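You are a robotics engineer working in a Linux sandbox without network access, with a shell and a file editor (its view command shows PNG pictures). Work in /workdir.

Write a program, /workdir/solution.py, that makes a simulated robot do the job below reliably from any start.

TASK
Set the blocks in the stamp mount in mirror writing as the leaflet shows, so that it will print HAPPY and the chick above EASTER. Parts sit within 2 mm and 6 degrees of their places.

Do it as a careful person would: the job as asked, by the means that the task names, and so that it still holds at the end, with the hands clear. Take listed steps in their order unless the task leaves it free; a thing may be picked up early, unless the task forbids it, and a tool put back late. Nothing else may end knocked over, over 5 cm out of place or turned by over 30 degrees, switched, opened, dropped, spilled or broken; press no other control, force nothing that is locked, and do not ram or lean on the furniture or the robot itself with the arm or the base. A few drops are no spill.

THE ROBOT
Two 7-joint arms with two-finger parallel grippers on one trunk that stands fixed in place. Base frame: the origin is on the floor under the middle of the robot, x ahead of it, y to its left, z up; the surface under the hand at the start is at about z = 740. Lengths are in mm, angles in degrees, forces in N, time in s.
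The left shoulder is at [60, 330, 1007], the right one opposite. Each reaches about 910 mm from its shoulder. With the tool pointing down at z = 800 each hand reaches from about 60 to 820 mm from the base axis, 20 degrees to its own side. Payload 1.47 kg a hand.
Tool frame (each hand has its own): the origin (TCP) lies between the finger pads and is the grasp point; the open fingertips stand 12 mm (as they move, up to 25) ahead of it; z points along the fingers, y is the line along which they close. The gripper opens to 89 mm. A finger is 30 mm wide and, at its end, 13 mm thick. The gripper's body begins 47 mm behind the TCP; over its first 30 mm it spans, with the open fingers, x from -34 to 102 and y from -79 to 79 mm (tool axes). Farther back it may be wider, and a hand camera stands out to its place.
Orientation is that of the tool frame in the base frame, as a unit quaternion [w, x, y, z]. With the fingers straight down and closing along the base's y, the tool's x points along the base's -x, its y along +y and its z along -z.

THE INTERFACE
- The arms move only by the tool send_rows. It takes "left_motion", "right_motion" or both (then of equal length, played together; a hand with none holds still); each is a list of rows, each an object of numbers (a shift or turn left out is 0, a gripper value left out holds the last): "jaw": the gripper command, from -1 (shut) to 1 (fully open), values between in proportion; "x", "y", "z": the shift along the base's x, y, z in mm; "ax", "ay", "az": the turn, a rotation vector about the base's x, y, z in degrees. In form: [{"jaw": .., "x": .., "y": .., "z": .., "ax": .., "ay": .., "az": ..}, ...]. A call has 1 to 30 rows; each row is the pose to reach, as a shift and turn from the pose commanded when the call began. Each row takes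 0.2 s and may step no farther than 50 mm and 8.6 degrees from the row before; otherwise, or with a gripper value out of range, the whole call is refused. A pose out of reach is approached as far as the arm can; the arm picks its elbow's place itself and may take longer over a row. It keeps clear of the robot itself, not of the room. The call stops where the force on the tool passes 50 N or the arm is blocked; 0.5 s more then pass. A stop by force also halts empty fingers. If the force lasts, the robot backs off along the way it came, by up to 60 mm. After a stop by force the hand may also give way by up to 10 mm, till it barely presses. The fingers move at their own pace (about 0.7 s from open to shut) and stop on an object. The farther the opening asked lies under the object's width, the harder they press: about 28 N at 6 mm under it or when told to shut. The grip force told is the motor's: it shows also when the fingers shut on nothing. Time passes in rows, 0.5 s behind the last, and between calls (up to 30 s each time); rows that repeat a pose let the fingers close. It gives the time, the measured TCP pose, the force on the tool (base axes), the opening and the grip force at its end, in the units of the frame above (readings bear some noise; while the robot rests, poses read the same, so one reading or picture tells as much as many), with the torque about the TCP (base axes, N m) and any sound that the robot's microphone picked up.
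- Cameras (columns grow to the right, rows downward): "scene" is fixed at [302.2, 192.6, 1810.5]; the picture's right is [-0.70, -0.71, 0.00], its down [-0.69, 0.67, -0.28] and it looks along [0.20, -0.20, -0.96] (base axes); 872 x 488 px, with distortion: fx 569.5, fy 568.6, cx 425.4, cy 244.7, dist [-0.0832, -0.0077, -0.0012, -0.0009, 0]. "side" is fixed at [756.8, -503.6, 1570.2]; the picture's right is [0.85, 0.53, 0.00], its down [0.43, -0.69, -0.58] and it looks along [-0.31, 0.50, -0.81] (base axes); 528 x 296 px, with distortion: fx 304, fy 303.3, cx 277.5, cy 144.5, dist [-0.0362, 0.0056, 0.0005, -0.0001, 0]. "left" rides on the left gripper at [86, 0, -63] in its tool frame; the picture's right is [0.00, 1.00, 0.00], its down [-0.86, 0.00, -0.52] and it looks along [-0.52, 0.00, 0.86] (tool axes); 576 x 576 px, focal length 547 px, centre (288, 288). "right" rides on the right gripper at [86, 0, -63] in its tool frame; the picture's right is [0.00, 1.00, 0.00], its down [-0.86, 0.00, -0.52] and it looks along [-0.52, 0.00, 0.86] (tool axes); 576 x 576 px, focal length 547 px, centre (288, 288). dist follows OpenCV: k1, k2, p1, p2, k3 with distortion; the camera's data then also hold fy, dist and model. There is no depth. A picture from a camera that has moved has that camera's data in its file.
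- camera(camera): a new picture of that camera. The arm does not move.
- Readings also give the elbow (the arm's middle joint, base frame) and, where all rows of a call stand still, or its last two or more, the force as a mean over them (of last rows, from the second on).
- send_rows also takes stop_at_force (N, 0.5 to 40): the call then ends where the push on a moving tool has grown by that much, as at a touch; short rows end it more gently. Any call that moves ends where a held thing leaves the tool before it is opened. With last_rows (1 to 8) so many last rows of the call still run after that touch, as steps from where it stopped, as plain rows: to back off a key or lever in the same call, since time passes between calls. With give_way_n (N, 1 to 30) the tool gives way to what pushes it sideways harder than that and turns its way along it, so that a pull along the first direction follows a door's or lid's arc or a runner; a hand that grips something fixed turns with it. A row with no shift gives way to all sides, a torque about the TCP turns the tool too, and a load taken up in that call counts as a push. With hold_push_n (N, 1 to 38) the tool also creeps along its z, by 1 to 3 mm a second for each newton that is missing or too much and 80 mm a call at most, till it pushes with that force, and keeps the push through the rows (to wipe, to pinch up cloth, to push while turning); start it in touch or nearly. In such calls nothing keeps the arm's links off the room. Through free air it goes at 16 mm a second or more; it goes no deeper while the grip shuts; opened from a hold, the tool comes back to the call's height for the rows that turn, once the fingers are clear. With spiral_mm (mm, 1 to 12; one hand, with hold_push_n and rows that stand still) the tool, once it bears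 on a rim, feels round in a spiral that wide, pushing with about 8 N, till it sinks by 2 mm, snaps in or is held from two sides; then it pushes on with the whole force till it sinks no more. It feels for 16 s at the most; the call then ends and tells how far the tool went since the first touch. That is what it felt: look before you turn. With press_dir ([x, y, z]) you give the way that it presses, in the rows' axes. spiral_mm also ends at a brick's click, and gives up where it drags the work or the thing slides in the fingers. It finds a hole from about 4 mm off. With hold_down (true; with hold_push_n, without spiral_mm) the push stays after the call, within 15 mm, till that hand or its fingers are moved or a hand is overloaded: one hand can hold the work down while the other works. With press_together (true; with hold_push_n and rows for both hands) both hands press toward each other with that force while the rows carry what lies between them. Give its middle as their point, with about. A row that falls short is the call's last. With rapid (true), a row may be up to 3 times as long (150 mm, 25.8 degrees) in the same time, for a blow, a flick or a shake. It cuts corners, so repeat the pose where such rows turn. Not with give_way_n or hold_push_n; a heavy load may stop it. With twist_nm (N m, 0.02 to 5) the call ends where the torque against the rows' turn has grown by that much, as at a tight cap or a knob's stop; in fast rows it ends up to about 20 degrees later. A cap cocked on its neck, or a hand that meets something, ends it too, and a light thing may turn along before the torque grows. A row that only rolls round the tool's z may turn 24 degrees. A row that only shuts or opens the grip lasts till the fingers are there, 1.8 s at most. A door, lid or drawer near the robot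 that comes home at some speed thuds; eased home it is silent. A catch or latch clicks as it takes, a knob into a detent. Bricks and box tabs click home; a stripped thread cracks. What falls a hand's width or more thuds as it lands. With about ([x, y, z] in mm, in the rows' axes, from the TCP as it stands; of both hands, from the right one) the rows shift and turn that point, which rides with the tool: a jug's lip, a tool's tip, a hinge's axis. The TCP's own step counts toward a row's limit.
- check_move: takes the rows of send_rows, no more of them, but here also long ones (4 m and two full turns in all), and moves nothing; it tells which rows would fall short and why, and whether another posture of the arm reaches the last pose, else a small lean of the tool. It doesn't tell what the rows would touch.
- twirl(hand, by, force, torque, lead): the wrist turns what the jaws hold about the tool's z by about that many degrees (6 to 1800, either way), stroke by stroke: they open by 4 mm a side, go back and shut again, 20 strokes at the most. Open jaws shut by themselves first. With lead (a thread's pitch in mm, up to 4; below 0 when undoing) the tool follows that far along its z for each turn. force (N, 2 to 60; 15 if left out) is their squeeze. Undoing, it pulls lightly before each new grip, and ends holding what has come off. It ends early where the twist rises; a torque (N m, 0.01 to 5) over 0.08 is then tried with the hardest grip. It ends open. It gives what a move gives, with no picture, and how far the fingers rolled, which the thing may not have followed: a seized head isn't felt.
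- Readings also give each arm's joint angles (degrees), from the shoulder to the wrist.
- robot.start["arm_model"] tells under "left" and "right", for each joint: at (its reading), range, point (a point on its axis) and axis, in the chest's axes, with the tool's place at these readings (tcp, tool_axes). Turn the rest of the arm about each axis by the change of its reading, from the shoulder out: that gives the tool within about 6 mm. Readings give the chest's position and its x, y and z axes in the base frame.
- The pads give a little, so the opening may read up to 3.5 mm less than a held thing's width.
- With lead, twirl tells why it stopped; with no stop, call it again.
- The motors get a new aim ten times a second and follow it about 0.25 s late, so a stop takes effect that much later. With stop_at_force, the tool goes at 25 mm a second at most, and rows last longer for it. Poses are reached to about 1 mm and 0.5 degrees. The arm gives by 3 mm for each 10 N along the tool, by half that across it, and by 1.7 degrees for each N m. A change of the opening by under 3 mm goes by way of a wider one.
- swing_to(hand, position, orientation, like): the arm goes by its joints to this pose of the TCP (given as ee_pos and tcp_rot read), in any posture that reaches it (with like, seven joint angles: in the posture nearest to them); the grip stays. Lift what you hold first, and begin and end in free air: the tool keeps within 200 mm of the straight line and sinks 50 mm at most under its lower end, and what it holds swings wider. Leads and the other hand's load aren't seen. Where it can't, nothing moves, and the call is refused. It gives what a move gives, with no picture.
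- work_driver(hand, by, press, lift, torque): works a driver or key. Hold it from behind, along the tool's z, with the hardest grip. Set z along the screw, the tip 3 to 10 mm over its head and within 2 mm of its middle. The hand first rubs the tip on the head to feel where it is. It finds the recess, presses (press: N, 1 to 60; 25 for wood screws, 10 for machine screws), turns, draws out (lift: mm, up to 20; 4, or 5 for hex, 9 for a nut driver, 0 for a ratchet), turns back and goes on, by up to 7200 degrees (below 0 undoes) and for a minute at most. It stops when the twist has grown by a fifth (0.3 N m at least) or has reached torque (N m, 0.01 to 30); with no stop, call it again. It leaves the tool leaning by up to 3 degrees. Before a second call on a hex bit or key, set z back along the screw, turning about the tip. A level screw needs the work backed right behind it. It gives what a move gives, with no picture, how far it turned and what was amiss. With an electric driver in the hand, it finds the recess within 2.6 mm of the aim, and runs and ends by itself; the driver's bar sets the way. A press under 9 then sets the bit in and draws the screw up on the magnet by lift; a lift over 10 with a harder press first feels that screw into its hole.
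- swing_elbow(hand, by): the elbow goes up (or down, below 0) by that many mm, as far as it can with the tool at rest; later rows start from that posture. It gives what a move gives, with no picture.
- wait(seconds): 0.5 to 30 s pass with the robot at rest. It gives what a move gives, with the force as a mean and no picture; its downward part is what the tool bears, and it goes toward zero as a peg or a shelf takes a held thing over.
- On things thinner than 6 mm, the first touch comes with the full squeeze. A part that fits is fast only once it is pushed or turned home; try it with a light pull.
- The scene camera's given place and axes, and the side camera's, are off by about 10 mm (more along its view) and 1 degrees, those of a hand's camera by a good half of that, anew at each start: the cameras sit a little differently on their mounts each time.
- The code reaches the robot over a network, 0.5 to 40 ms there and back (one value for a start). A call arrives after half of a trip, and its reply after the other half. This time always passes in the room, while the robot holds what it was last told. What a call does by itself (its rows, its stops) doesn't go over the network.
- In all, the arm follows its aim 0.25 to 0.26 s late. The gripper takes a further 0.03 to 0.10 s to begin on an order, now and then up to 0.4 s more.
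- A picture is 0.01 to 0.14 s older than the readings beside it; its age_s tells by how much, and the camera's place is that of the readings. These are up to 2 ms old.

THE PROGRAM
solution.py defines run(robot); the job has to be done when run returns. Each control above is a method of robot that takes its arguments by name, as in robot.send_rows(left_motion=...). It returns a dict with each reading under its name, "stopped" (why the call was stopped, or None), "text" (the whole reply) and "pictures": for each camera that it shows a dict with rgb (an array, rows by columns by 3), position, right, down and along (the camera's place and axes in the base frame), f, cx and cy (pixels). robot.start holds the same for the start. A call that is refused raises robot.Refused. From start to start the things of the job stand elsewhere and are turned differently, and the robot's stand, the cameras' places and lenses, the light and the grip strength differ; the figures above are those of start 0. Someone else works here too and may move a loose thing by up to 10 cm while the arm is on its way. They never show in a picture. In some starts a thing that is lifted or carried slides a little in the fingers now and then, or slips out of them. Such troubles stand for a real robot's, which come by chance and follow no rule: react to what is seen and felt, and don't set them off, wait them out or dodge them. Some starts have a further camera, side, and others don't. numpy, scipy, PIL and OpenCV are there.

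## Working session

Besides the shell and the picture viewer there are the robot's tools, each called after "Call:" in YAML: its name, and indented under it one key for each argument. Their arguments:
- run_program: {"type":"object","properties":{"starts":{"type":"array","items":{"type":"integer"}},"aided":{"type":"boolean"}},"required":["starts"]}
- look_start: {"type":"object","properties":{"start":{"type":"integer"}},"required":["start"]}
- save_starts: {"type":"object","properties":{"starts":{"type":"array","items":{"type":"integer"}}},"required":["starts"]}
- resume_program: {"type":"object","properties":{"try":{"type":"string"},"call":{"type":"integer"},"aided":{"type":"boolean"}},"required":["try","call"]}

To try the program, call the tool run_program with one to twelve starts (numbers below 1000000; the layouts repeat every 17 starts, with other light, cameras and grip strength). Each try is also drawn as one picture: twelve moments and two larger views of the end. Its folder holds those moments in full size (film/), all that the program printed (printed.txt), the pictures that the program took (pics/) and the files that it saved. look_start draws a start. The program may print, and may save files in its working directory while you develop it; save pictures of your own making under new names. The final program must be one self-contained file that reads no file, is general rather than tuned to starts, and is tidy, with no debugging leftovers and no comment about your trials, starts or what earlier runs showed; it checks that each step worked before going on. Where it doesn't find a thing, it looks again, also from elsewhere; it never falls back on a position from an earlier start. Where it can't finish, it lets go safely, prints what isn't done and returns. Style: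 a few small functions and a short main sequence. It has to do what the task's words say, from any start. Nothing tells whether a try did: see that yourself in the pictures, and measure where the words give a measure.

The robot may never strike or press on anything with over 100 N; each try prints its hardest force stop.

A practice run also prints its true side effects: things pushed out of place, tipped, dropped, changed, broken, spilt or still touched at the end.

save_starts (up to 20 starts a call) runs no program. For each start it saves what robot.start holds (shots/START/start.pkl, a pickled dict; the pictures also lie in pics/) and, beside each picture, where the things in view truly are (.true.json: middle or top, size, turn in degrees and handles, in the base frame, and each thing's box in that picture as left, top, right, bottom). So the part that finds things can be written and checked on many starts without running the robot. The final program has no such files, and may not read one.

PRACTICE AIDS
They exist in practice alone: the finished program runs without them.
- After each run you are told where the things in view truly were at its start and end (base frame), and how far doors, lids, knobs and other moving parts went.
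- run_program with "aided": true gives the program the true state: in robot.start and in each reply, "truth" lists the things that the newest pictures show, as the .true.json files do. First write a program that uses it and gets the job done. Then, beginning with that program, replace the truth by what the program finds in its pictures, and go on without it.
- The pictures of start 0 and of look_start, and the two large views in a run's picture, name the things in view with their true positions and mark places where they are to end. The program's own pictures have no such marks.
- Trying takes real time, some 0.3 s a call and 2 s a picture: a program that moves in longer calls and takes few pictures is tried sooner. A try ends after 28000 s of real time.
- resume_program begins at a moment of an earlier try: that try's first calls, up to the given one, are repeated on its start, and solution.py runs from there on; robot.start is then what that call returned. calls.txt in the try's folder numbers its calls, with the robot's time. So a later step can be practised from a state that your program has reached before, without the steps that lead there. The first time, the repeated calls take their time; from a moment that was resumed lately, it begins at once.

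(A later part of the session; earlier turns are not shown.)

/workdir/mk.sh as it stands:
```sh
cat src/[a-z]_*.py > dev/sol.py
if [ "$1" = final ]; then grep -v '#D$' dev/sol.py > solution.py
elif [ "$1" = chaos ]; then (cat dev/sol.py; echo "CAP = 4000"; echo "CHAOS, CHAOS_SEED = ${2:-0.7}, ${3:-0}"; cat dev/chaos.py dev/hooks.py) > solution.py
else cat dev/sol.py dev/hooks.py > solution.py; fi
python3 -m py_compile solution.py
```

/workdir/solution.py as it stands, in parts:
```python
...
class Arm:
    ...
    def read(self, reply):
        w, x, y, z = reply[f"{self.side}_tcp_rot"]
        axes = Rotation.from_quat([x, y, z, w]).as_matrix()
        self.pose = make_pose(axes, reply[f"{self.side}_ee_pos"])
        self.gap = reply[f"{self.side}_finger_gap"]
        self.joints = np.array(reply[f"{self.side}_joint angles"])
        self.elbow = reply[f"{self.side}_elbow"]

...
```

```bash
cd /workdir && sh mk.sh final && wc -l solution.py && awk 'length>120' solution.py | wc -l && grep -n "VERBOSE\|#D\|debug\|pickle\|open(" solution.py; python3 -m pyflakes solution.py 2>&1 | head; python3 -c "import ast;ast.parse(open('solution.py').read())"; ls
```

```text
1643 solution.py
0
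python3.13: No module named pyflakes
__pycache__
dev
mk.sh
pics
runs
shots
solution.py
src
src_v1
src_v2
src_v3
src_v4
src_v5
start0
v
```

```bash
cd /workdir && cat solution.py | head -520
```

```text
"""Set the letter blocks in the stamp mount, in mirror writing and in the leaflet's order.

Lengths are in mm and angles in degrees. A pose is a 4x4 matrix. A block's frame lies in its
middle, with z out of its face and y towards the head of its letter. The mount's frame lies on its
top, amid the pockets, with x away from the red stripe.
"""
import contextlib
import functools
import itertools
from collections import Counter, namedtuple

import cv2
import numpy as np
from scipy.ndimage import gaussian_filter, uniform_filter
from scipy.optimize import least_squares
from scipy.spatial.transform import Rotation

TEXT = [*"HAPPY", "chick", *"EASTER"]  # in the order of POCKETS
SAME_WHEN_TURNED = "HS"

BLOCK = np.array([10.5, 13.5, 15.0])  # half sizes, without the raised letter
BODY_TOP, ROUNDING = 13.1, 0.6  # of the coloured body
PLATE = np.array([9.8, 12.87, 14.65])  # the white face: half sizes and height
W, H = 6.22, 9.25  # half sizes of a letter's centre lines
BOWL = [(W, -H), (W, H), (-2.45, H), (-5.6, 7.4), (-W, 4.35), (-5.6, 0.95), (-2.45, -1), (W, -1)]
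HOOK = [(-5.95, 6.6), (-3.15, H), (3.15, H), (5.95, 6.55), (5.95, 3.3), (3.25, 1), (0, 0)]
STROKES = {
    "H": [[(-W, -H), (-W, H)], [(W, -H), (W, H)], [(-W, 0), (W, 0)]],
    "A": [[(-W, -H), (0, H), (W, -H)], [(-4, -3.35), (4, -3.35)]],
    "P": [BOWL],
    "Y": [[(-W, H), (0, -0.35), (W, H)], [(0, -0.35), (0, -H)]],
    "E": [[(-W, H), (W, H), (W, -H), (-W, -H)], [(W, 0), (-3.75, 0)]],
    "S": [HOOK, [(-x, -y) for x, y in HOOK]],
    "T": [[(-6, H), (6, H)], [(0, H), (0, -H)]],
    "R": [BOWL, [(-0.6, -1), (-W, -H)]],
    "chick": [[(-1.35, -7.1), (-1.35, -9.55)], [(3, -7.1), (3, -9.55)]],
}
STROKE_RADIUS = 1.27
HUES = {  # log(red / green) and log(blue / green) of the blocks' bodies, less those of the mount
    "H": (-0.64, 0.67), "A": (0.32, 0.47), "P": (-0.73, -0.48), "Y": (0.42, -0.55), "chick": (0.03, -1.06),
    "E": (0.22, 0.86), "S": (-1.01, 0.24), "T": (0.95, 0.11), "R": (0.26, -0.12),
    "wood": (0.03, -0.01), "white": (-0.15, 0.25),
}
CHICK_OVALS = [((-2.5, 6.4), (3.95, 3.95)), ((0.7, -1.95), (6.8, 5.3))]
CHICK_TIPS = [[(-9.4, 6.6), (-5.9, 7.85), (-5.9, 5.3)], [(9.1, 2.95), (5.1, 1.75), (6.4, -0.3)]]

# The row beyond the stripe prints on top; the print is mirrored, so both rows run from right to left.
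POCKETS = [np.array([x, 27.0 * (k - 2.5), 0.0]) for x in (26.0, -26.0) for k in range(6)]
POCKET = np.array([14.0, 11.0, 13.0])  # half length, half width, depth
STRIPE = (np.array([-53.45, 0.0, 0.0]), np.array([4.0, 85.0]))  # middle, half sizes
MOUNT = (np.array([-1.0, 0.0, -19.0]), np.array([60.0, 95.0, 19.0]))
STOPS = (np.array([-1.0, 0.0, -33.0]), np.array([70.0, 105.0, 5.0]))
BOARD = (np.array([29.0, 0.0, -42.0]), np.array([170.0, 420.0, 4.0]))
TABLE = (np.array([0.0, 0.0, -96.0]), np.array([2000.0, 2000.0, 50.0]))
BOARD_LEVEL, TABLE_LEVEL = -38.0, -46.0  # in the mount's frame
TABLE_Z = 740.0
LEAFLET_LEAN = 25.0
CLOSE = 300.0  # from within this distance, a picture tells whether a block is in its pocket
ROUND = 110.0  # so far from its middle, a look from all round shows how a block lies

TRIES, STEPS = 12, 90  # how often one pocket is tried, and after how many steps all stops

CAMERA_AT = np.array([86.1, 0.0, -63.3])  # in the tool frame
CAMERA_AXES = np.array([[0, -0.8559, -0.5171], [1, 0, 0], [0, -0.5171, 0.8559]])


# ---------------------------------------------------------------- geometry

def shift(x=0.0, y=0.0, z=0.0):
    pose = np.eye(4)
    pose[:3, 3] = x, y, z
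    return pose


def turn(x=0.0, y=0.0, z=0.0):
    pose = np.eye(4)
    pose[:3, :3] = cv2.Rodrigues(np.radians([x, y, z], dtype=float))[0]
    return pose


def nudge(six):
    return shift(*six[:3]) @ turn(*six[3:6])


def make_pose(axes, place):
    pose = shift(*place)
    pose[:3, :3] = Rotation.from_matrix(axes).as_matrix()
    return pose


def inverse(pose):
    return np.linalg.inv(pose)


def apply(pose, points):
    return points @ pose[:3, :3].T + pose[:3, 3]


def turn_between(a, b):
    """The rotation vector, in base axes, that turns pose a into pose b."""
    return Rotation.from_matrix(b[:3, :3] @ a[:3, :3].T).as_rotvec(degrees=True)


def between(a, b, share):
    return make_pose((turn(*share * turn_between(a, b)) @ a)[:3, :3], (a + share * (b - a))[:3, 3])


def distance(a, b):
    return np.linalg.norm(a[:3, 3] - b[:3, 3])


def angle(a, b):
    return np.linalg.norm(turn_between(a, b))


def heading(vector):
    return np.degrees(np.arctan2(vector[1], vector[0]))


def tilt(pose):
    return np.degrees(np.arccos(np.clip(pose[2, 2], -1, 1)))


def unit(vectors):
    return vectors / (np.linalg.norm(vectors, axis=-1, keepdims=True) + 1e-9)


# ---------------------------------------------------------------- pictures and outlines

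class View:
    """A hand camera's picture and the pose from which it was taken."""

    def __init__(self, picture, tcp, gap, error, cast):
        axes = np.array([picture[k] for k in ("right", "down", "along")]).T
        self.tool = make_pose(axes @ CAMERA_AXES.T, tcp)
        self.hand = [(self.tool @ pose, half) for pose, half in hand_boxes(gap)]
        self.rgb = cv2.GaussianBlur(picture["rgb"].astype(np.float32), (0, 0), 0.6)
        self.centre = np.array([picture["cx"], picture["cy"]]) - 0.5
        self.given_f, self.cast = picture["f"], cast
        self.correct(error)

    def correct(self, error):
        """Allow for the camera's shift, turn and focal length error (per cent)."""
        self.pose = self.tool @ make_pose(CAMERA_AXES, CAMERA_AT) @ nudge(error)
        self.place = self.pose[:3, 3]
        self.f = self.given_f * (1 + error[6] / 100)

    def project(self, points):
        local = (points - self.place) @ self.pose[:3, :3]
        return self.f * local[..., :2] / np.maximum(local[..., 2:], 1.0) + self.centre

    def rays(self, pixels):
        local = np.c_[(pixels - self.centre) / self.f, np.ones(len(pixels))]
        return local @ self.pose[:3, :3].T

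    def on_level(self, pixels, z):
        rays = self.rays(pixels)
        return self.place + rays * (z - self.place[2]) / np.minimum(rays[:, 2:], -0.05)

    def holds(self, pixels, margin):
        size = np.array(self.rgb.shape[1::-1])
        return np.all((pixels > margin) & (pixels < size - 1 - margin), axis=-1)

    def sees(self, points, boxes):
        """Which points are not hidden behind any of the boxes."""
        free = np.ones(len(points), bool)
        for pose, half in boxes:
            eye, ends = apply(inverse(pose), self.place), apply(inverse(pose), points)
            a, b = ((side * half - eye) / (ends - eye + 1e-9) for side in (-1, 1))
            enters, leaves = np.minimum(a, b).max(axis=1), np.maximum(a, b).min(axis=1)
            free &= (enters > leaves) | (enters < 0) | (enters > 1)
        return free

    def colours(self, pixels):
        if not len(pixels):
            return np.zeros((*pixels.shape[:-1], 3))
        table = pixels.reshape(len(pixels), -1, 2).astype(np.float32)
        found = cv2.remap(self.rgb, table, None, cv2.INTER_LINEAR, borderMode=cv2.BORDER_REPLICATE)
        return found.reshape(*pixels.shape[:-1], 3)

    def hues(self, colours):
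        return np.log((colours[..., ::2] + 4) / (colours[..., 1:2] + 4)) - self.cast

    def has_white(self, colours):
        """Whether a good part of these colours is much less yellow than wood."""
        return np.mean(self.hues(colours) @ [-1, 1] > 0.2) > 0.2


ANY_CHANGE, BRIGHTER, WHITER, LESS_WHITE = range(4)


def rectangle(middle, half, step, kind):
    """Outline rows: a point, the way along the edge, the way out, and what changes on the way out."""
    rows = []
    for axis, side in itertools.product((0, 1), (-1, 1)):
        out, along = side * np.eye(3)[axis], np.eye(3)[1 - axis]
        reach = half[1 - axis] - 1.5
        for t in np.linspace(-reach, reach, int(2 * reach / step) + 2):
            rows.append(np.r_[middle + out * half[axis] + along * t, along, out, kind])
    return np.array(rows)


def find_edges(view, pose, outline, span):
    """The picture's edges within span pixels of an outline: model points, pixels, normals."""
    points = apply(pose, outline[:, :3])
    at = view.project(points)
    along = unit(view.project(points + outline[:, 3:6] @ pose[:3, :3].T * 0.1) - at)
    out = view.project(points + outline[:, 6:9] @ pose[:3, :3].T * 0.1) - at
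    normals = along[:, ::-1] * [1, -1]
    normals *= np.where(np.sum(normals * out, axis=1) < 0, -1, 1)[:, None]
    steps = np.arange(-span - 1, span + 1.01, 0.5)
    line = at[:, None] + normals[:, None] * steps[:, None]
    profile = sum(view.colours(line + along[:, None] * t) for t in (-1, 0, 1)) / 3
    change = profile[:, 2:] - profile[:, :-2]
    whiteness = 1.5 * profile.min(axis=2) - profile.max(axis=2)
    whitening = whiteness[:, 2:] - whiteness[:, :-2]
    kinds = [np.linalg.norm(change, axis=2) / 1.7, change[..., 1:].mean(axis=2), whitening, -whitening]
    strength, steps = np.choose(outline[:, 9:].astype(int), kinds), steps[1:-1]
    peak = (strength[:, 1:-1] >= strength[:, :-2]) & (strength[:, 1:-1] > strength[:, 2:])
    rank = strength[:, 1:-1] * peak / (1 + (steps[1:-1] / span) ** 2)
    best, rows = rank.argmax(axis=1) + 1, np.arange(len(at))
    before, top, after = (strength[rows, best + k] for k in (-1, 0, 1))
    offset = steps[best] + 0.25 * (after - before) / np.maximum(2 * top - before - after, 1e-6)
    good = (rank.max(axis=1) > 2.0) & view.holds(at, 4)
    return outline[good, :3], (at + normals * offset[:, None])[good], normals[good]


def edge_errors(view, pose, edges):
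    points, pixels, normals = edges
    return np.sum((view.project(apply(pose, points)) - pixels) * normals, axis=1)


def fit_pose(view, pose, outline, spans, spread):
    """Move a pose till its outline lies on the picture's edges. The spread says how far each of
    its six freedoms is expected to be off. Gives the pose and the share of edges that agree."""
    six, spread = np.zeros(6), np.asarray(spread, float)
    for span in spans:
        now = pose @ nudge(six)
        edges = find_edges(view, now, outline(view, now), span)
        for _ in range(4):
            errors = edge_errors(view, pose @ nudge(six), edges)
            slope = np.stack([edge_errors(view, pose @ nudge(six + d), edges) - errors
                              for d in 0.01 * np.eye(6)], axis=1) / 0.01
            weighted = slope.T / (1 + (errors / (0.25 * span)) ** 2)
            six = six - np.linalg.solve(weighted @ slope + np.diag(spread ** -2),
                                        weighted @ errors + six / spread ** 2)
    pose = pose @ nudge(six)
    rows = outline(view, pose)
    visible = view.holds(view.project(apply(pose, rows[:, :3])), 4).sum()
    return pose, np.sum(abs(edge_errors(view, pose, edges)) < 1.0) / max(visible, 20)


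# ---------------------------------------------------------------- finding the blocks

def draw_face(letter, scale=20):
    """The face of a block, true where it is red; rows run against y."""
    def pixels(points):
        return np.round((np.array(points) * [1, -1] + [10, 13]) * scale - 0.5).astype(np.int32)

    face = np.zeros((26 * scale, 20 * scale), np.uint8)
    cv2.polylines(face, [pixels(s) for s in STROKES[letter]], False, 1, int(2 * STROKE_RADIUS * scale))
    if letter == "chick":
        for middle, half in CHICK_OVALS:
            size = [int(h * scale) for h in half]
            cv2.ellipse(face, pixels(middle).tolist(), size, 0, 0, 360, 1, -1)
        cv2.fillPoly(face, [pixels(t) for t in CHICK_TIPS], 1)
    return face


def letter_rods(letter, scale=20):
    """Outline rows along the cores of a letter's round strokes."""
    height = PLATE[2] + (0.7 if letter == "chick" else 0.35)
    rows = []
    for contour in cv2.findContours(draw_face(letter), cv2.RETR_LIST, cv2.CHAIN_APPROX_NONE)[0]:
        line = ((contour[:, 0] + 0.5) / scale - [10, 13]) * [1, -1]
        ahead, behind = unit(np.roll(line, -12, 0) - line), unit(line - np.roll(line, 12, 0))
        for point, a, b in list(zip(line, ahead, behind))[::24]:
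            if a @ b > 0.85:
                x, y = unit(a + b)
                rows.append([*point - STROKE_RADIUS * np.array([y, -x]), height, x, y, 0, y, -x, 0, WHITER])
    return np.array(rows)


def standardise(rows):
    rows = rows - rows.mean(axis=-1, keepdims=True)
    return rows / (np.linalg.norm(rows, axis=-1, keepdims=True) + 1e-6)


def face_pattern(letter):
    small = cv2.resize(1.0 - draw_face(letter), (20, 26), interpolation=cv2.INTER_AREA)
    return standardise(cv2.GaussianBlur(small, (0, 0), 0.7)[1:-1, 1:-1].ravel())


LETTERS = list(STROKES)
PATTERNS = np.array([face_pattern(k) for k in LETTERS])
FACE_GRID = np.array([[x, y, PLATE[2] + 0.5] for y in np.arange(11.5, -12, -1)
                      for x in np.arange(-8.5, 9)])
FACE_CORNERS = PLATE * [[-1, 1, 1], [1, 1, 1], [1, -1, 1], [-1, -1, 1]]
LETTER_RODS = {k: letter_rods(k) for k in LETTERS}
PLATE_OUTLINE = rectangle(PLATE * [0, 0, 1], PLATE, 1.5, LESS_WHITE)
BODY_RODS = np.array([
    np.r_[sides * (BLOCK - ROUNDING) + t * (sides == 0), sides == 0, sides, ANY_CHANGE]
    for sides in map(np.array, itertools.product((-1, 0, 1), (-1, 0, 1), (-1, 0)))
    if np.count_nonzero(sides) == 2
    for t in np.linspace(-0.82, 0.82, 18) * BLOCK[sides == 0]])


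def rod_outline(rods, eye, radius):
    """Rows on the cores of round edges, moved out to where the eye sees their outline."""
    out = unit(np.cross(rods[:, 3:6], rods[:, :3] - eye))
    out *= np.sign(np.sum(out * rods[:, 6:9], axis=1))[:, None]
    return np.c_[rods[:, :3] + radius * out, rods[:, 3:6], out, rods[:, 9]]


def block_outline(letter, boxes=()):
    """What shows of a block: its letter, the face's rim, and its body where no box hides it."""
    def outline(view, pose):
        eye = apply(inverse(pose), view.place)
        facing = (BODY_RODS[:, 6:9] * eye - BLOCK) / np.linalg.norm(eye)
        body = BODY_RODS[(np.sum(facing > 0, axis=1) == 1) & (facing.max(axis=1) > 0.15)]
        body = body[view.sees(apply(pose, body[:, :3]), boxes)]
        plate = PLATE_OUTLINE.copy()
        plate[np.sum((eye - plate[:, :3]) * plate[:, 6:9], axis=1) > 0, 2] = BODY_TOP
        return np.r_[rod_outline(LETTER_RODS[letter], eye, STROKE_RADIUS - 0.05), plate,
                     rod_outline(body, eye, ROUNDING - 0.08)]
    return outline


def likeness(view, pose, letter):
    """How well the picture shows this letter, red on white, on a block at this pose."""
    colours = view.colours(view.project(apply(pose, FACE_GRID)))
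    pattern = PATTERNS[LETTERS.index(letter)]
    ink, ground = (np.median(colours[part], axis=0) + 1 for part in (pattern < -0.04, pattern > 0.02))
    if ink[0] / ink[1] < 1.25 * ground[0] / ground[1] or not view.has_white(colours):
        return 0.0
    return standardise(colours[:, 1] / (colours[:, 0] + 20)) @ pattern


def white_quads(view):
    """Four-cornered patches that are whiter than what surrounds them."""
    whiteness = np.log(view.rgb.min(axis=2) + 8)
    neutral = whiteness - np.log(view.rgb.max(axis=2) + 8)
    quads = []
    for image, levels in ((whiteness, np.arange(3.9, 5.55, 0.13)),
                          (neutral, np.arange(-0.45, -0.05, 0.07))):
        for level in levels:
            mask = (image > level).astype(np.uint8)
            for contour in cv2.findContours(mask, cv2.RETR_LIST, cv2.CHAIN_APPROX_SIMPLE)[0]:
                hull = cv2.convexHull(contour)
                area = cv2.contourArea(hull)
                if len(hull) < 4 or not 100 < area < 30000:
                    continue
                quad = cv2.approxPolyN(hull.astype(np.float32), 4).reshape(-1, 2)
                if len(quad) == 4 and area > 0.85 * cv2.contourArea(quad):
                    quad = quad + 0.5 * unit(quad - quad.mean(axis=0))
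                    quads.append(quad if cv2.contourArea(quad, True) > 0 else quad[::-1])
    return quads


def read_quad(view, quad):
    """The likeliest letter in a patch: score, letter and the corners in the face's order."""
    best = (-1.0, None, None)
    for k in range(4):
        corners = np.ascontiguousarray(np.roll(quad, k, axis=0), np.float32)
        warp = cv2.getPerspectiveTransform(FACE_CORNERS[:, :2].astype(np.float32), corners)
        colours = view.colours(cv2.perspectiveTransform(FACE_GRID[None, :, :2], warp)[0])
        if not view.has_white(colours):
            break
        scores = PATTERNS @ standardise(colours[:, 1] / (colours[:, 0] + 20))
        if scores.max() > best[0]:
            best = (scores.max(), LETTERS[scores.argmax()], corners)
    return best


def upright_guess(view, corners):
    """The pose of an upright block whose face has these corners in the picture."""
    flat = view.on_level(corners, view.place[2] - 1) - view.place
    across = flat[1] + flat[2] - flat[0] - flat[3]
    up = flat[0] + flat[1] - flat[2] - flat[3]
    height = 4 * np.sqrt(PLATE[0] * PLATE[1] / (abs(np.cross(across, up)[2]) + 1e-12))
    way = unit(across) + np.cross(unit(up), [0, 0, 1])
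    return shift(*view.place + flat.mean(axis=0) * height) @ turn(z=heading(way)) @ shift(z=-PLATE[2])


def leaning_guesses(view, corners):
    """The two poses, leaning in any way, that give a face these corners in the picture."""
    lens = np.array([[view.f, 0, view.centre[0]], [0, view.f, view.centre[1]], [0, 0, 1]])
    _, turns, places, _ = cv2.solvePnPGeneric(FACE_CORNERS * [1, 1, 0], corners.astype(float), lens,
                                              None, flags=cv2.SOLVEPNP_IPPE)
    return [view.pose @ nudge(np.r_[p.ravel(), np.degrees(t.ravel())]) @ shift(z=-PLATE[2])
            for t, p in zip(turns, places) if np.isfinite(t).all() and np.isfinite(p).all()]


def fit_block(view, outline, corners):
    """The support and the best pose for a face; a block counts as upright unless it clearly is not."""
    span = max(2.0, np.linalg.norm(corners[0] - corners[2]) / 20)
    spans = (span, span * 0.7, 1.5)
    pose, support = fit_pose(view, upright_guess(view, corners), outline, spans,
                             [20, 20, 20, 0.02, 0.02, 10])
    fits = [(support + 0.12, pose)]
    if support < 0.85:
        for guess in leaning_guesses(view, corners):
            pose, support = fit_pose(view, guess, outline, spans, [20, 20, 20, 10, 10, 10])
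            fits.append((support, pose))
    return max(fits, key=lambda fit: fit[0])


def faces(view, pose, least):
    """Whether a block's face is inside the picture and seen from at least this angle over its plane."""
    return (unit(apply(inverse(pose), view.place) - PLATE * [0, 0, 1])[2] > np.sin(np.radians(least))
            and view.holds(view.project(apply(pose, FACE_CORNERS)), 4).all())


def confirm_block(view, letter, corners, boxes):
    """The pose of a block whose face is thought to have these corners, if the picture bears it out."""
    outline = block_outline(letter, boxes)
    support, pose = fit_block(view, outline, corners)
    for _ in range(2):
        if 0.45 < support < 0.97 and likeness(view, pose, letter) > 0.75:
            again = fit_block(view, outline, view.project(apply(pose, FACE_CORNERS)))
            support, pose = max((support, pose), again, key=lambda fit: fit[0])
    real = (support > 0.7 and likeness(view, pose, letter) > 0.75 and faces(view, pose, 20)
            and view.sees(apply(pose, FACE_GRID[::9]), boxes).mean() > 0.7)
    return pose if real and -15 < pose[2, 3] - TABLE_Z < 120 else None


def find_blocks(view, wanted, boxes):
    """Letter and pose of each block whose face shows; wanted(letter, pixel) leaves some out."""
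    readings = [read_quad(view, quad) for quad in white_quads(view)]
    found, tried = [], []
    for _, letter, corners in sorted((r for r in readings if r[0] > 0.55), key=lambda r: -r[0]):
        middle, size = corners.mean(axis=0), np.linalg.norm(corners[0] - corners[2])
        before = [read for read, at in tried if np.linalg.norm(middle - at) < 0.3 * size]
        if "done" in before or before.count(letter) >= 3 or len(before) >= 6:
            continue
        if wanted(letter, middle):
            pose = confirm_block(view, letter, corners, boxes)
            if pose is None:
                tried.append((letter, middle))
                continue
            found.append((letter, pose))
        tried.append(("done", middle))
    return found


def likest_pose(view, letter, pose, shifts, yaws):
    """Among small shifts and turns of a pose, the one at which the letter shows best, if it does."""
    guesses = [shift(x, y) @ pose @ turn(z=yaw) for x, y, yaw in itertools.product(shifts, shifts, yaws)]
    guess = max(guesses, key=lambda guess: likeness(view, guess, letter))
    return guess if likeness(view, guess, letter) > 0.6 else None


def track_block(view, letter, pose, boxes):
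    """The pose of a block that is expected near this one, whatever lies behind it; or None."""
    guess = likest_pose(view, letter, pose, np.arange(-7.2, 7.3, 1.2), (-7, 0, 7))
    if guess is not None:
        return confirm_block(view, letter, view.project(apply(guess, FACE_CORNERS)), boxes)
    return None


def shows_seated(view, letter, seat, boxes):
    """Whether the picture shows this letter on a block that sits level and at full depth."""
    guess = likest_pose(view, letter, seat, (-1.2, 0, 1.2), (0,)) if faces(view, seat, 30) else None
    if guess is None:
        return False
    pose, support = fit_pose(view, guess, block_outline(letter, boxes), (3, 2, 1.5), [1, 1, 0.1, 0.2, 0.2, 1])
    return (support > 0.65 and likeness(view, pose, letter) > 0.75
            and distance(pose, seat) < 2 and angle(pose, seat) < 5)


def likely_slide(hold, seen):
    """The shift of a held block that the picture calls for. A picture tells little along its line of
    sight, so the block counts as being either off across the fingers or as having slid along them."""
    face, was = (apply(pose, PLATE * [0, 0, 1]) for pose in (seen, hold))
    way = face - CAMERA_AT
    across, along = (face + way * (was - face)[axis] / way[axis] - was for axis in (2, 0))
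    if abs(across[0]) < 1.3:
        return across
    return min((across, along), key=lambda slide: np.linalg.norm(was + slide - face))


def fit_held_block(view, letter, hold):
    """The pose of the block between the fingers, in the tool's frame, and the share of its edges seen."""
    outline, fits = block_outline(letter), []
    for lean in (0, -12, 12, -25, 25):
        guesses = [view.tool @ shift(x, 0, abs(x) / 2) @ shift(*hold[:3, 3]) @ turn(y=lean)
                   @ make_pose(hold[:3, :3], (0, 0, 0)) for x in np.arange(-9, 9.1, 0.75)]
        guess = max(guesses, key=lambda pose: likeness(view, pose, letter))
        fits.append(fit_pose(view, guess, outline, (8, 5, 3, 2, 1.5), [4, 1, 4, 0.5, 6, 0.5]))
    pose, support = max(fits, key=lambda fit: fit[1])
    seen = inverse(view.tool) @ pose
    if angle(seen, hold) < 8:  # a small lean is better known from the grasp than from the picture
        guess = view.tool @ shift(*likely_slide(hold, seen)) @ hold
        pose, _ = fit_pose(view, guess, outline, (4, 3), [2, 1, 0.01, 0.01, 0.01, 0.5])
    return inverse(view.tool) @ pose, support


# ---------------------------------------------------------------- finding a block by its colour

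def grid(*axes):
    return np.stack(np.meshgrid(*axes, indexing="ij"), axis=-1)


def hue_names(view, colours):
    """For each colour, the letter of the block that it is likest, or "wood" or "white"."""
    gaps = np.linalg.norm(view.hues(colours)[..., None, :] - list(HUES.values()), axis=-1)
    return np.array(list(HUES))[gaps.argmin(axis=-1)]


def colour_votes(view, letter, points, obstacles):
    """1 where a point shows in this block's colour, -1 in another, 0 if hidden or on a face."""
    pixels, votes = view.project(points), np.zeros(len(points))
    seen = view.holds(pixels, 1)
    seen[seen] = view.sees(points[seen], obstacles + view.hand)
    columns, rows = np.round(pixels[seen]).astype(int).T
    names = hue_names(view, view.rgb[rows, columns])
    votes[seen] = np.where(names == letter, 1, np.where(np.isin(names, ("white", "T")), 0, -1))
    return votes
```

Call:
run_program:
  starts: [19,20,23,24,25,26]

```text
start 19: the program ran to its end; ended at 531 s after 390 calls; force stops 0; side effects: none; picture: runs/019_start19/film.png
truly, at the start (base frame, mm): letter block middle [358.0, -166.0, 764.0], turned 2.0 degrees; letter block middle [564.0, 218.0, 764.0], turned -7.0 degrees; letter block middle [519.0, -365.0, 764.0], turned -59.0 degrees; letter block middle [631.0, 37.0, 764.0], turned 168.0 degrees; letter block middle [542.0, -104.0, 764.0], turned 128.0 degrees; chick picture block middle [502.0, 262.0, 764.0], turned 66.0 degrees; letter block middle [552.0, -281.0, 764.0], turned -90.0 degrees; letter block middle [421.0, 63.0, 764.0], turned -88.0 degrees; letter block middle [328.0, -368.0, 764.0], turned 9.0 degrees; letter block middle [470.0, 73.0, 764.0], turned -100.0 degrees; letter block middle [601.0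, -342.0, 764.0], turned -70.0 degrees; letter block middle [610.0, -93.0, 764.0], turned -82.0 degrees; stamp mount middle [450.0, -75.0, 767.0], turned -90.0 degrees; stamp parts board middle [480.0, -75.0, 748.0], turned -90.0 degrees; stamp leaflet middle [799.0, 7.0, 873.0], turned -97.0 degrees
truly, at the end (base frame, mm): letter block middle [477.0, -142.0, 789.0], turned 90.0 degrees; letter block middle [478.0, -116.0, 789.0], turned -90.0 degrees; letter block middle [477.0, -88.0, 789.0], turned -89.0 degrees; letter block middle [477.0, -62.0, 789.0], turned -90.0 degrees; letter block middle [477.0, -34.0, 789.0], turned -90.0 degrees; chick picture block middle [477.0, -8.0, 789.0], turned -90.0 degrees; letter block middle [425.0, -35.0, 789.0], turned -90.0 degrees; letter block middle [426.0, -116.0, 789.0], turned -90.0 degrees; letter block middle [425.0, -89.0, 789.0], turned 89.0 degrees; letter block middle [425.0, -62.0, 789.0], turned -91.0 degrees; letter block middle [425.0, -142.0, 789.0], turned -90.0 degrees; letter block middle [425.0, -7.0, 789.0], turned -90.0 degrees; blue t-shirt middle [411.0, -788.0, 763.0]
Trying again, as S slipped out of the fingers.
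Trying again, as R slipped out of the fingers.
All twelve blocks are set.

start 20: the program ran to its end; ended at 532 s after 395 calls; force stops 0; side effects: none; picture: runs/019_start20/film.png
truly, at the start (base frame, mm): letter block middle [572.0, 137.0, 764.0], turned -127.0 degrees; letter block middle [351.0, 300.0, 764.0], turned -171.0 degrees; letter block middle [454.0, -206.0, 764.0], turned -74.0 degrees; letter block middle [554.0, 360.0, 764.0], turned 73.0 degrees; letter block middle [264.0, 62.0, 764.0], turned 129.0 degrees; chick picture block middle [361.0, 397.0, 764.0], turned -1.0 degrees; letter block middle [379.0, -226.0, 764.0], turned -175.0 degrees; letter block middle [291.0, 241.0, 764.0], turned -44.0 degrees; letter block middle [261.0, -57.0, 764.0], turned -50.0 degrees; letter block middle [473.0, 410.0, 764.0], turned -105.0 degrees; letter block middle [249.0, -1.0, 760.0], turned -133.0 degrees; letter block middle [243.0, 353.0, 756.0], turned -180.0 degrees; stamp mount middle [400.0, 75.0, 767.0], turned -90.0 degrees; stamp parts board middle [430.0, 75.0, 748.0], turned -90.0 degrees; stamp leaflet middle [767.0, 120.0, 873.0], turned -93.0 degrees
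truly, at the end (base frame, mm): letter block middle [428.0, 7.0, 789.0], turned 90.0 degrees; letter block middle [428.0, 34.0, 789.0], turned -90.0 degrees; letter block middle [428.0, 89.0, 789.0], turned -89.0 degrees; letter block middle [428.0, 62.0, 789.0], turned -90.0 degrees; letter block middle [428.0, 115.0, 789.0], turned -90.0 degrees; chick picture block middle [427.0, 142.0, 789.0], turned -90.0 degrees; letter block middle [375.0, 7.0, 789.0], turned -90.0 degrees; letter block middle [376.0, 34.0, 789.0], turned -89.0 degrees; letter block middle [376.0, 62.0, 789.0], turned -89.0 degrees; letter block middle [375.0, 88.0, 789.0], turned -89.0 degrees; letter block middle [375.0, 115.0, 789.0], turned -89.0 degrees; letter block middle [375.0, 142.0, 789.0], turned -91.0 degrees; blue t-shirt middle [360.0, -638.0, 763.0]; checked napkin middle [565.0, -601.0, 755.0]; stamp mount middle [400.0, 75.0, 767.0], turned -90.0 degrees
Trying again, as P slipped out of the fingers.
Trying again, as chick slipped out of the fingers.
Trying again, as E slipped out of the fingers.
All twelve blocks are set.

start 23: the program ran to its end; ended at 556 s after 385 calls; force stops 0; side effects: none; picture: runs/019_start23/film.png
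truly, at the start (base frame, mm): letter block middle [536.0, -151.0, 764.0], turned 37.0 degrees; letter block middle [534.0, 263.0, 764.0], turned 91.0 degrees; letter block middle [532.0, -247.0, 764.0], turned -134.0 degrees; letter block middle [242.0, 110.0, 756.0], turned 168.0 degrees; letter block middle [383.0, -200.0, 764.0], turned -62.0 degrees; chick picture block middle [349.0, 77.0, 764.0], turned 23.0 degrees; letter block middle [564.0, -29.0, 764.0], turned -92.0 degrees; letter block middle [274.0, 57.0, 764.0], turned -138.0 degrees; letter block middle [244.0, -78.0, 759.0], turned 106.0 degrees; letter block middle [543.0, 43.0, 764.0], turned 4.0 degrees; letter block middle [592.0, -170.0, 764.0], turned -1.0 degrees; letter block middle [276.0, -178.0, 764.0], turned -175.0 degrees; stamp mount middle [400.0, -75.0, 767.0], turned -90.0 degrees; stamp parts board middle [430.0, -75.0, 748.0], turned -90.0 degrees; stamp leaflet middle [744.0, -116.0, 873.0], turned -93.0 degrees
truly, at the end (base frame, mm): letter block middle [426.0, -140.0, 789.0], turned 90.0 degrees; letter block middle [426.0, -113.0, 789.0], turned -90.0 degrees; letter block middle [426.0, -86.0, 789.0], turned -90.0 degrees; letter block middle [425.0, -59.0, 789.0], turned -90.0 degrees; letter block middle [426.0, -32.0, 789.0], turned -90.0 degrees; chick picture block middle [426.0, -6.0, 789.0], turned -90.0 degrees; letter block middle [374.0, -140.0, 789.0], turned -91.0 degrees; letter block middle [373.0, -114.0, 789.0], turned -90.0 degrees; letter block middle [374.0, -87.0, 789.0], turned -90.0 degrees; letter block middle [373.0, -60.0, 789.0], turned -91.0 degrees; letter block middle [373.0, -32.0, 789.0], turned -90.0 degrees; letter block middle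 [373.0, -5.0, 789.0], turned -90.0 degrees; blue t-shirt middle [361.0, -788.0, 763.0]; stamp mount middle [399.0, -73.0, 767.0], turned -90.0 degrees
Trying again, as the right hand did not get to its goal: stopped in row 4 (right hand): the held thing left the tool; the commanded pose is now the measured one.
Trying again, as E slipped out of the fingers.
All twelve blocks are set.

start 24: the program ran to its end; ended at 565 s after 401 calls; force stops 0; side effects: none; picture: runs/019_start24/film.png
truly, at the start (base frame, mm): letter block middle [549.0, -363.0, 764.0], turned -167.0 degrees; letter block middle [501.0, -137.0, 764.0], turned 135.0 degrees; letter block middle [466.0, -223.0, 764.0], turned 1.0 degrees; letter block middle [471.0, 269.0, 764.0], turned 11.0 degrees; letter block middle [271.0, 54.0, 764.0], turned -103.0 degrees; chick picture block middle [503.0, 3.0, 764.0], turned -50.0 degrees; letter block middle [592.0, -11.0, 764.0], turned -151.0 degrees; letter block middle [503.0, 214.0, 764.0], turned 51.0 degrees; letter block middle [487.0, -308.0, 764.0], turned 3.0 degrees; letter block middle [557.0, 126.0, 764.0], turned 162.0 degrees; letter block middle [371.0, -354.0, 764.0], turned 36.0 degrees; letter block middle [620.0, 80.0, 756.0], turned 81.0 degrees; stamp mount middle [400.0, -75.0, 767.0], turned -90.0 degrees; stamp parts board middle [430.0, -75.0, 748.0], turned -90.0 degrees; stamp leaflet middle [752.0, -20.0, 873.0], turned -88.0 degrees
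truly, at the end (base frame, mm): letter block middle [428.0, -142.0, 789.0], turned 90.0 degrees; letter block middle [427.0, -115.0, 789.0], turned -90.0 degrees; letter block middle [427.0, -88.0, 789.0], turned -89.0 degrees; letter block middle [427.0, -62.0, 789.0], turned -90.0 degrees; letter block middle [427.0, -34.0, 789.0], turned -90.0 degrees; chick picture block middle [427.0, -7.0, 789.0], turned -91.0 degrees; letter block middle [375.0, -34.0, 789.0], turned -90.0 degrees; letter block middle [375.0, -116.0, 789.0], turned -90.0 degrees; letter block middle [375.0, -89.0, 789.0], turned -91.0 degrees; letter block middle [375.0, -62.0, 789.0], turned -91.0 degrees; letter block middle [376.0, -143.0, 789.0], turned -90.0 degrees; letter block middle [375.0, -7.0, 789.0], turned -90.0 degrees; blue t-shirt middle [360.0, -788.0, 763.0]; stamp mount middle [400.0, -75.0, 767.0], turned -90.0 degrees
Trying again, as A slipped out of the fingers.
Trying again, as T slipped out of the fingers.
All twelve blocks are set.

start 25: the program ran to its end; ended at 491 s after 349 calls; force stops 0; side effects: none; picture: runs/019_start25/film.png
truly, at the start (base frame, mm): letter block middle [437.0, -292.0, 764.0], turned 86.0 degrees; letter block middle [582.0, 325.0, 764.0], turned -98.0 degrees; letter block middle [381.0, -255.0, 764.0], turned -36.0 degrees; letter block middle [464.0, 374.0, 764.0], turned 136.0 degrees; letter block middle [497.0, -172.0, 764.0], turned -37.0 degrees; chick picture block middle [693.0, 73.0, 764.0], turned -60.0 degrees; letter block middle [532.0, -301.0, 764.0], turned -144.0 degrees; letter block middle [382.0, 169.0, 764.0], turned -165.0 degrees; letter block middle [386.0, -88.0, 764.0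], turned -178.0 degrees; letter block middle [470.0, 176.0, 764.0], turned -170.0 degrees; letter block middle [481.0, -109.0, 764.0], turned -164.0 degrees; letter block middle [560.0, -143.0, 764.0], turned -59.0 degrees; stamp mount middle [500.0, 25.0, 767.0], turned -90.0 degrees; stamp parts board middle [530.0, 25.0, 748.0], turned -90.0 degrees
truly, at the end (base frame, mm): letter block middle [527.0, -43.0, 789.0], turned -90.0 degrees; letter block middle [527.0, -16.0, 789.0], turned -90.0 degrees; letter block middle [527.0, 38.0, 789.0], turned -90.0 degrees; letter block middle [527.0, 12.0, 789.0], turned -90.0 degrees; letter block middle [527.0, 66.0, 789.0], turned -90.0 degrees; chick picture block middle [527.0, 93.0, 789.0], turned -90.0 degrees; letter block middle [475.0, -42.0, 789.0], turned -90.0 degrees; letter block middle [475.0, -15.0, 789.0], turned -90.0 degrees; letter block middle [475.0, 11.0, 789.0], turned 91.0 degrees; letter block middle [475.0, 39.0, 789.0], turned -90.0 degrees; letter block middle [475.0, 66.0, 789.0], turned -90.0 degrees; letter block middle [475.0, 92.0, 789.0], turned -90.0 degrees; blue t-shirt middle [461.0, -688.0, 763.0]
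All twelve blocks are set.

start 26: the program ran to its end; ended at 1478 s after 996 calls; force stops 0; side effects: none; picture: runs/019_start26/film.png
truly, at the start (base frame, mm): letter block middle [406.0, -118.0, 764.0], turned 94.0 degrees; letter block middle [406.0, 154.0, 764.0], turned -149.0 degrees; letter block middle [639.0, -189.0, 764.0], turned 154.0 degrees; letter block middle [370.0, 81.0, 764.0], turned 32.0 degrees; letter block middle [545.0, -347.0, 764.0], turned 155.0 degrees; chick picture block middle [591.0, -32.0, 764.0], turned 69.0 degrees; letter block middle [640.0, -149.0, 764.0], turned 89.0 degrees; letter block middle [502.0, 104.0, 764.0], turned 48.0 degrees; letter block middle [485.0, -318.0, 764.0], turned -112.0 degrees; letter block middle [671.0, 124.0, 764.0], turned 0.0 degrees; letter block middle [463.0, -367.0, 764.0], turned 113.0 degrees; letter block middle [403.0, 278.0, 764.0], turned -179.0 degrees; stamp mount middle [500.0, -25.0, 767.0], turned -90.0 degrees; stamp parts board middle [530.0, -25.0, 748.0], turned -90.0 degrees; stamp leaflet middle [816.0, -140.0, 873.0], turned -90.0 degrees
truly, at the end (base frame, mm): letter block middle [527.0, -93.0, 789.0], turned -90.0 degrees; letter block middle [527.0, -65.0, 789.0], turned -90.0 degrees; letter block middle [527.0, -11.0, 789.0], turned -90.0 degrees; letter block middle [527.0, -38.0, 789.0], turned -90.0 degrees; letter block middle [527.0, 16.0, 789.0], turned -90.0 degrees; chick picture block middle [527.0, 43.0, 789.0], turned -91.0 degrees; letter block middle [475.0, 15.0, 789.0], turned -90.0 degrees; letter block middle [475.0, -65.0, 789.0], turned -90.0 degrees; letter block middle [475.0, -39.0, 789.0], turned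 91.0 degrees; letter block middle [475.0, -12.0, 789.0], turned -90.0 degrees; letter block middle [475.0, -92.0, 789.0], turned -90.0 degrees; letter block middle [475.0, 42.0, 789.0], turned -90.0 degrees; blue t-shirt middle [461.0, -738.0, 763.0]
Trying again, as P slipped out of the fingers.
Trying again, as chick is not held as it should be.
Trying again, as R slipped out of the fingers.
All twelve blocks are set.
```

View /workdir/runs/019_start26/film.png

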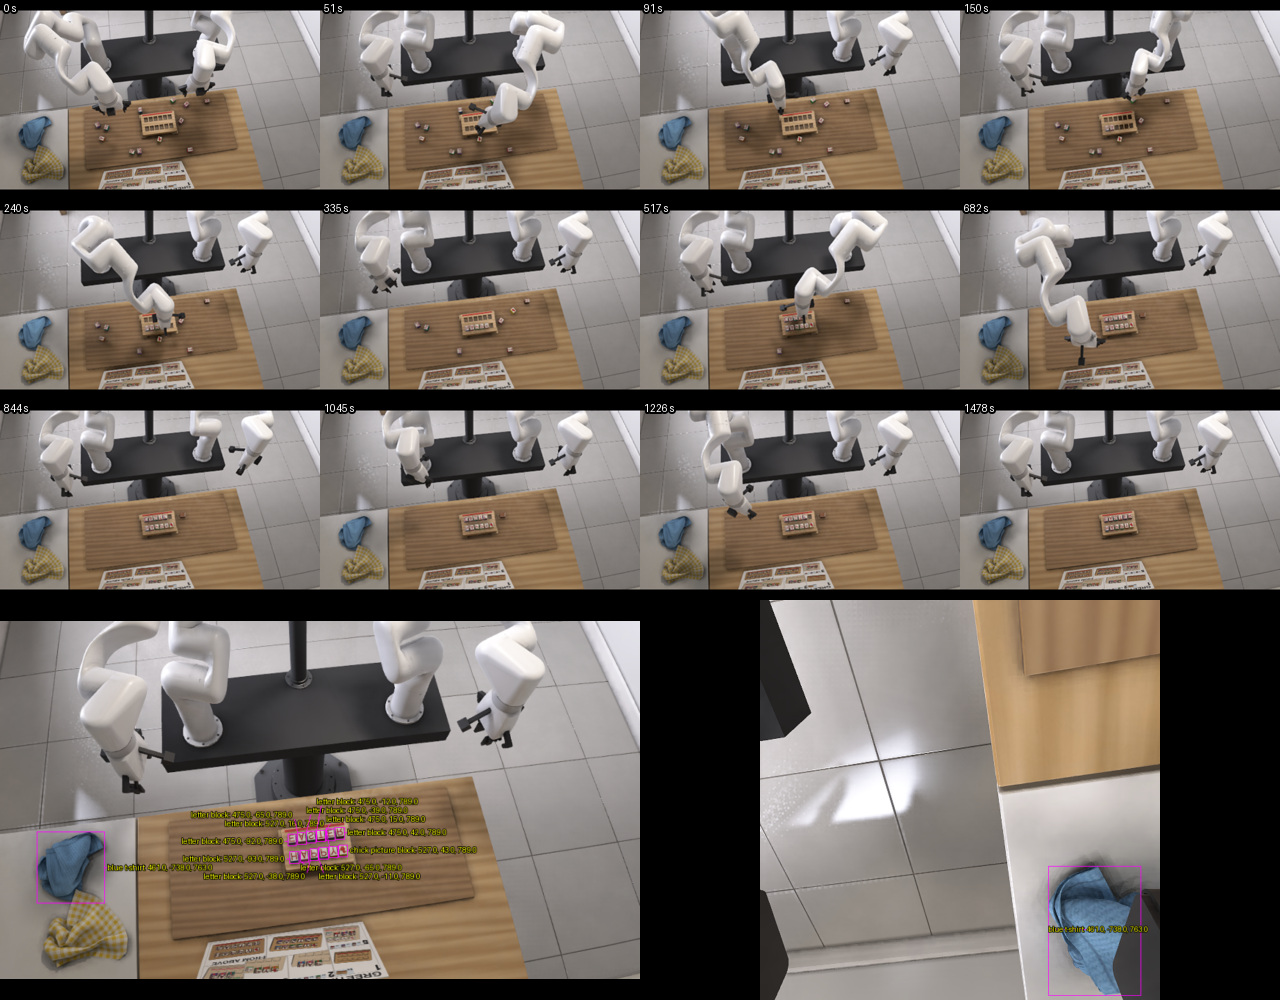

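```bash
cd /workdir && ls runs/019_start26 && cat dev/judge.py && ls runs/019_start26/pics | wc -l && head -50 runs/019_start26/calls.txt
```

```text
calls.txt
film
film.png
pics
printed.txt
solution.py
import sys,re
for d in sys.argv[1:]:
    t=open(d+'/debug.txt').read()
    n=lambda s: len(re.findall(s,t))
    print(d,'inserts',n('   insert'),'wiggles',n('   wiggle'),'elbows',n('   elbow'),'spirals',n('   spiral'),'setdowns',n('set down'),'searches',n('   search'),re.findall(r'cpu.*|ABORTED',t))
    shown=0
    for l in t.split('\n'):
        if shown>45: break
        if ('Trying' in l and 'on purpose' not in l) or 'Not set' in l or 'Error' in l or 'CHAOS' in l or '   by ' in l or 'failed' in l or 'push' in l[:20]: print('    ',l[:150].replace('Trying again, as ','! ')); shown+=1
510
1 2.5 s send_rows
2 4.6 s swing_to
3 7.4 s send_rows
4 8.7 s swing_to
5 12.5 s send_rows
6 13.5 s wait
7 13.5 s camera
8 14.8 s send_rows
9 15.8 s wait
10 15.8 s camera
11 17.1 s send_rows
12 18.1 s wait
13 18.2 s camera
14 20.7 s send_rows
15 21.7 s wait
16 21.7 s camera
17 24.0 s send_rows
18 25.0 s wait
19 25.0 s camera
20 27.9 s send_rows
21 28.9 s wait
22 29.0 s camera
23 30.5 s send_rows
24 31.5 s wait
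25 31.5 s camera
26 33.1 s send_rows
27 34.1 s wait
28 34.1 s camera
29 38.2 s send_rows
30 41.9 s swing_to
31 45.6 s send_rows
32 46.7 s wait
33 46.7 s camera
34 48.0 s send_rows
35 49.0 s wait
36 49.0 s camera
37 51.2 s send_rows
38 52.2 s wait
39 52.2 s camera
40 54.5 s send_rows
41 55.5 s wait
42 55.5 s camera
43 58.4 s send_rows
44 59.5 s wait
45 59.5 s camera
46 60.9 s send_rows
47 61.7 s swing_elbow
48 62.7 s wait
49 62.8 s camera
50 64.5 s send_rows
```

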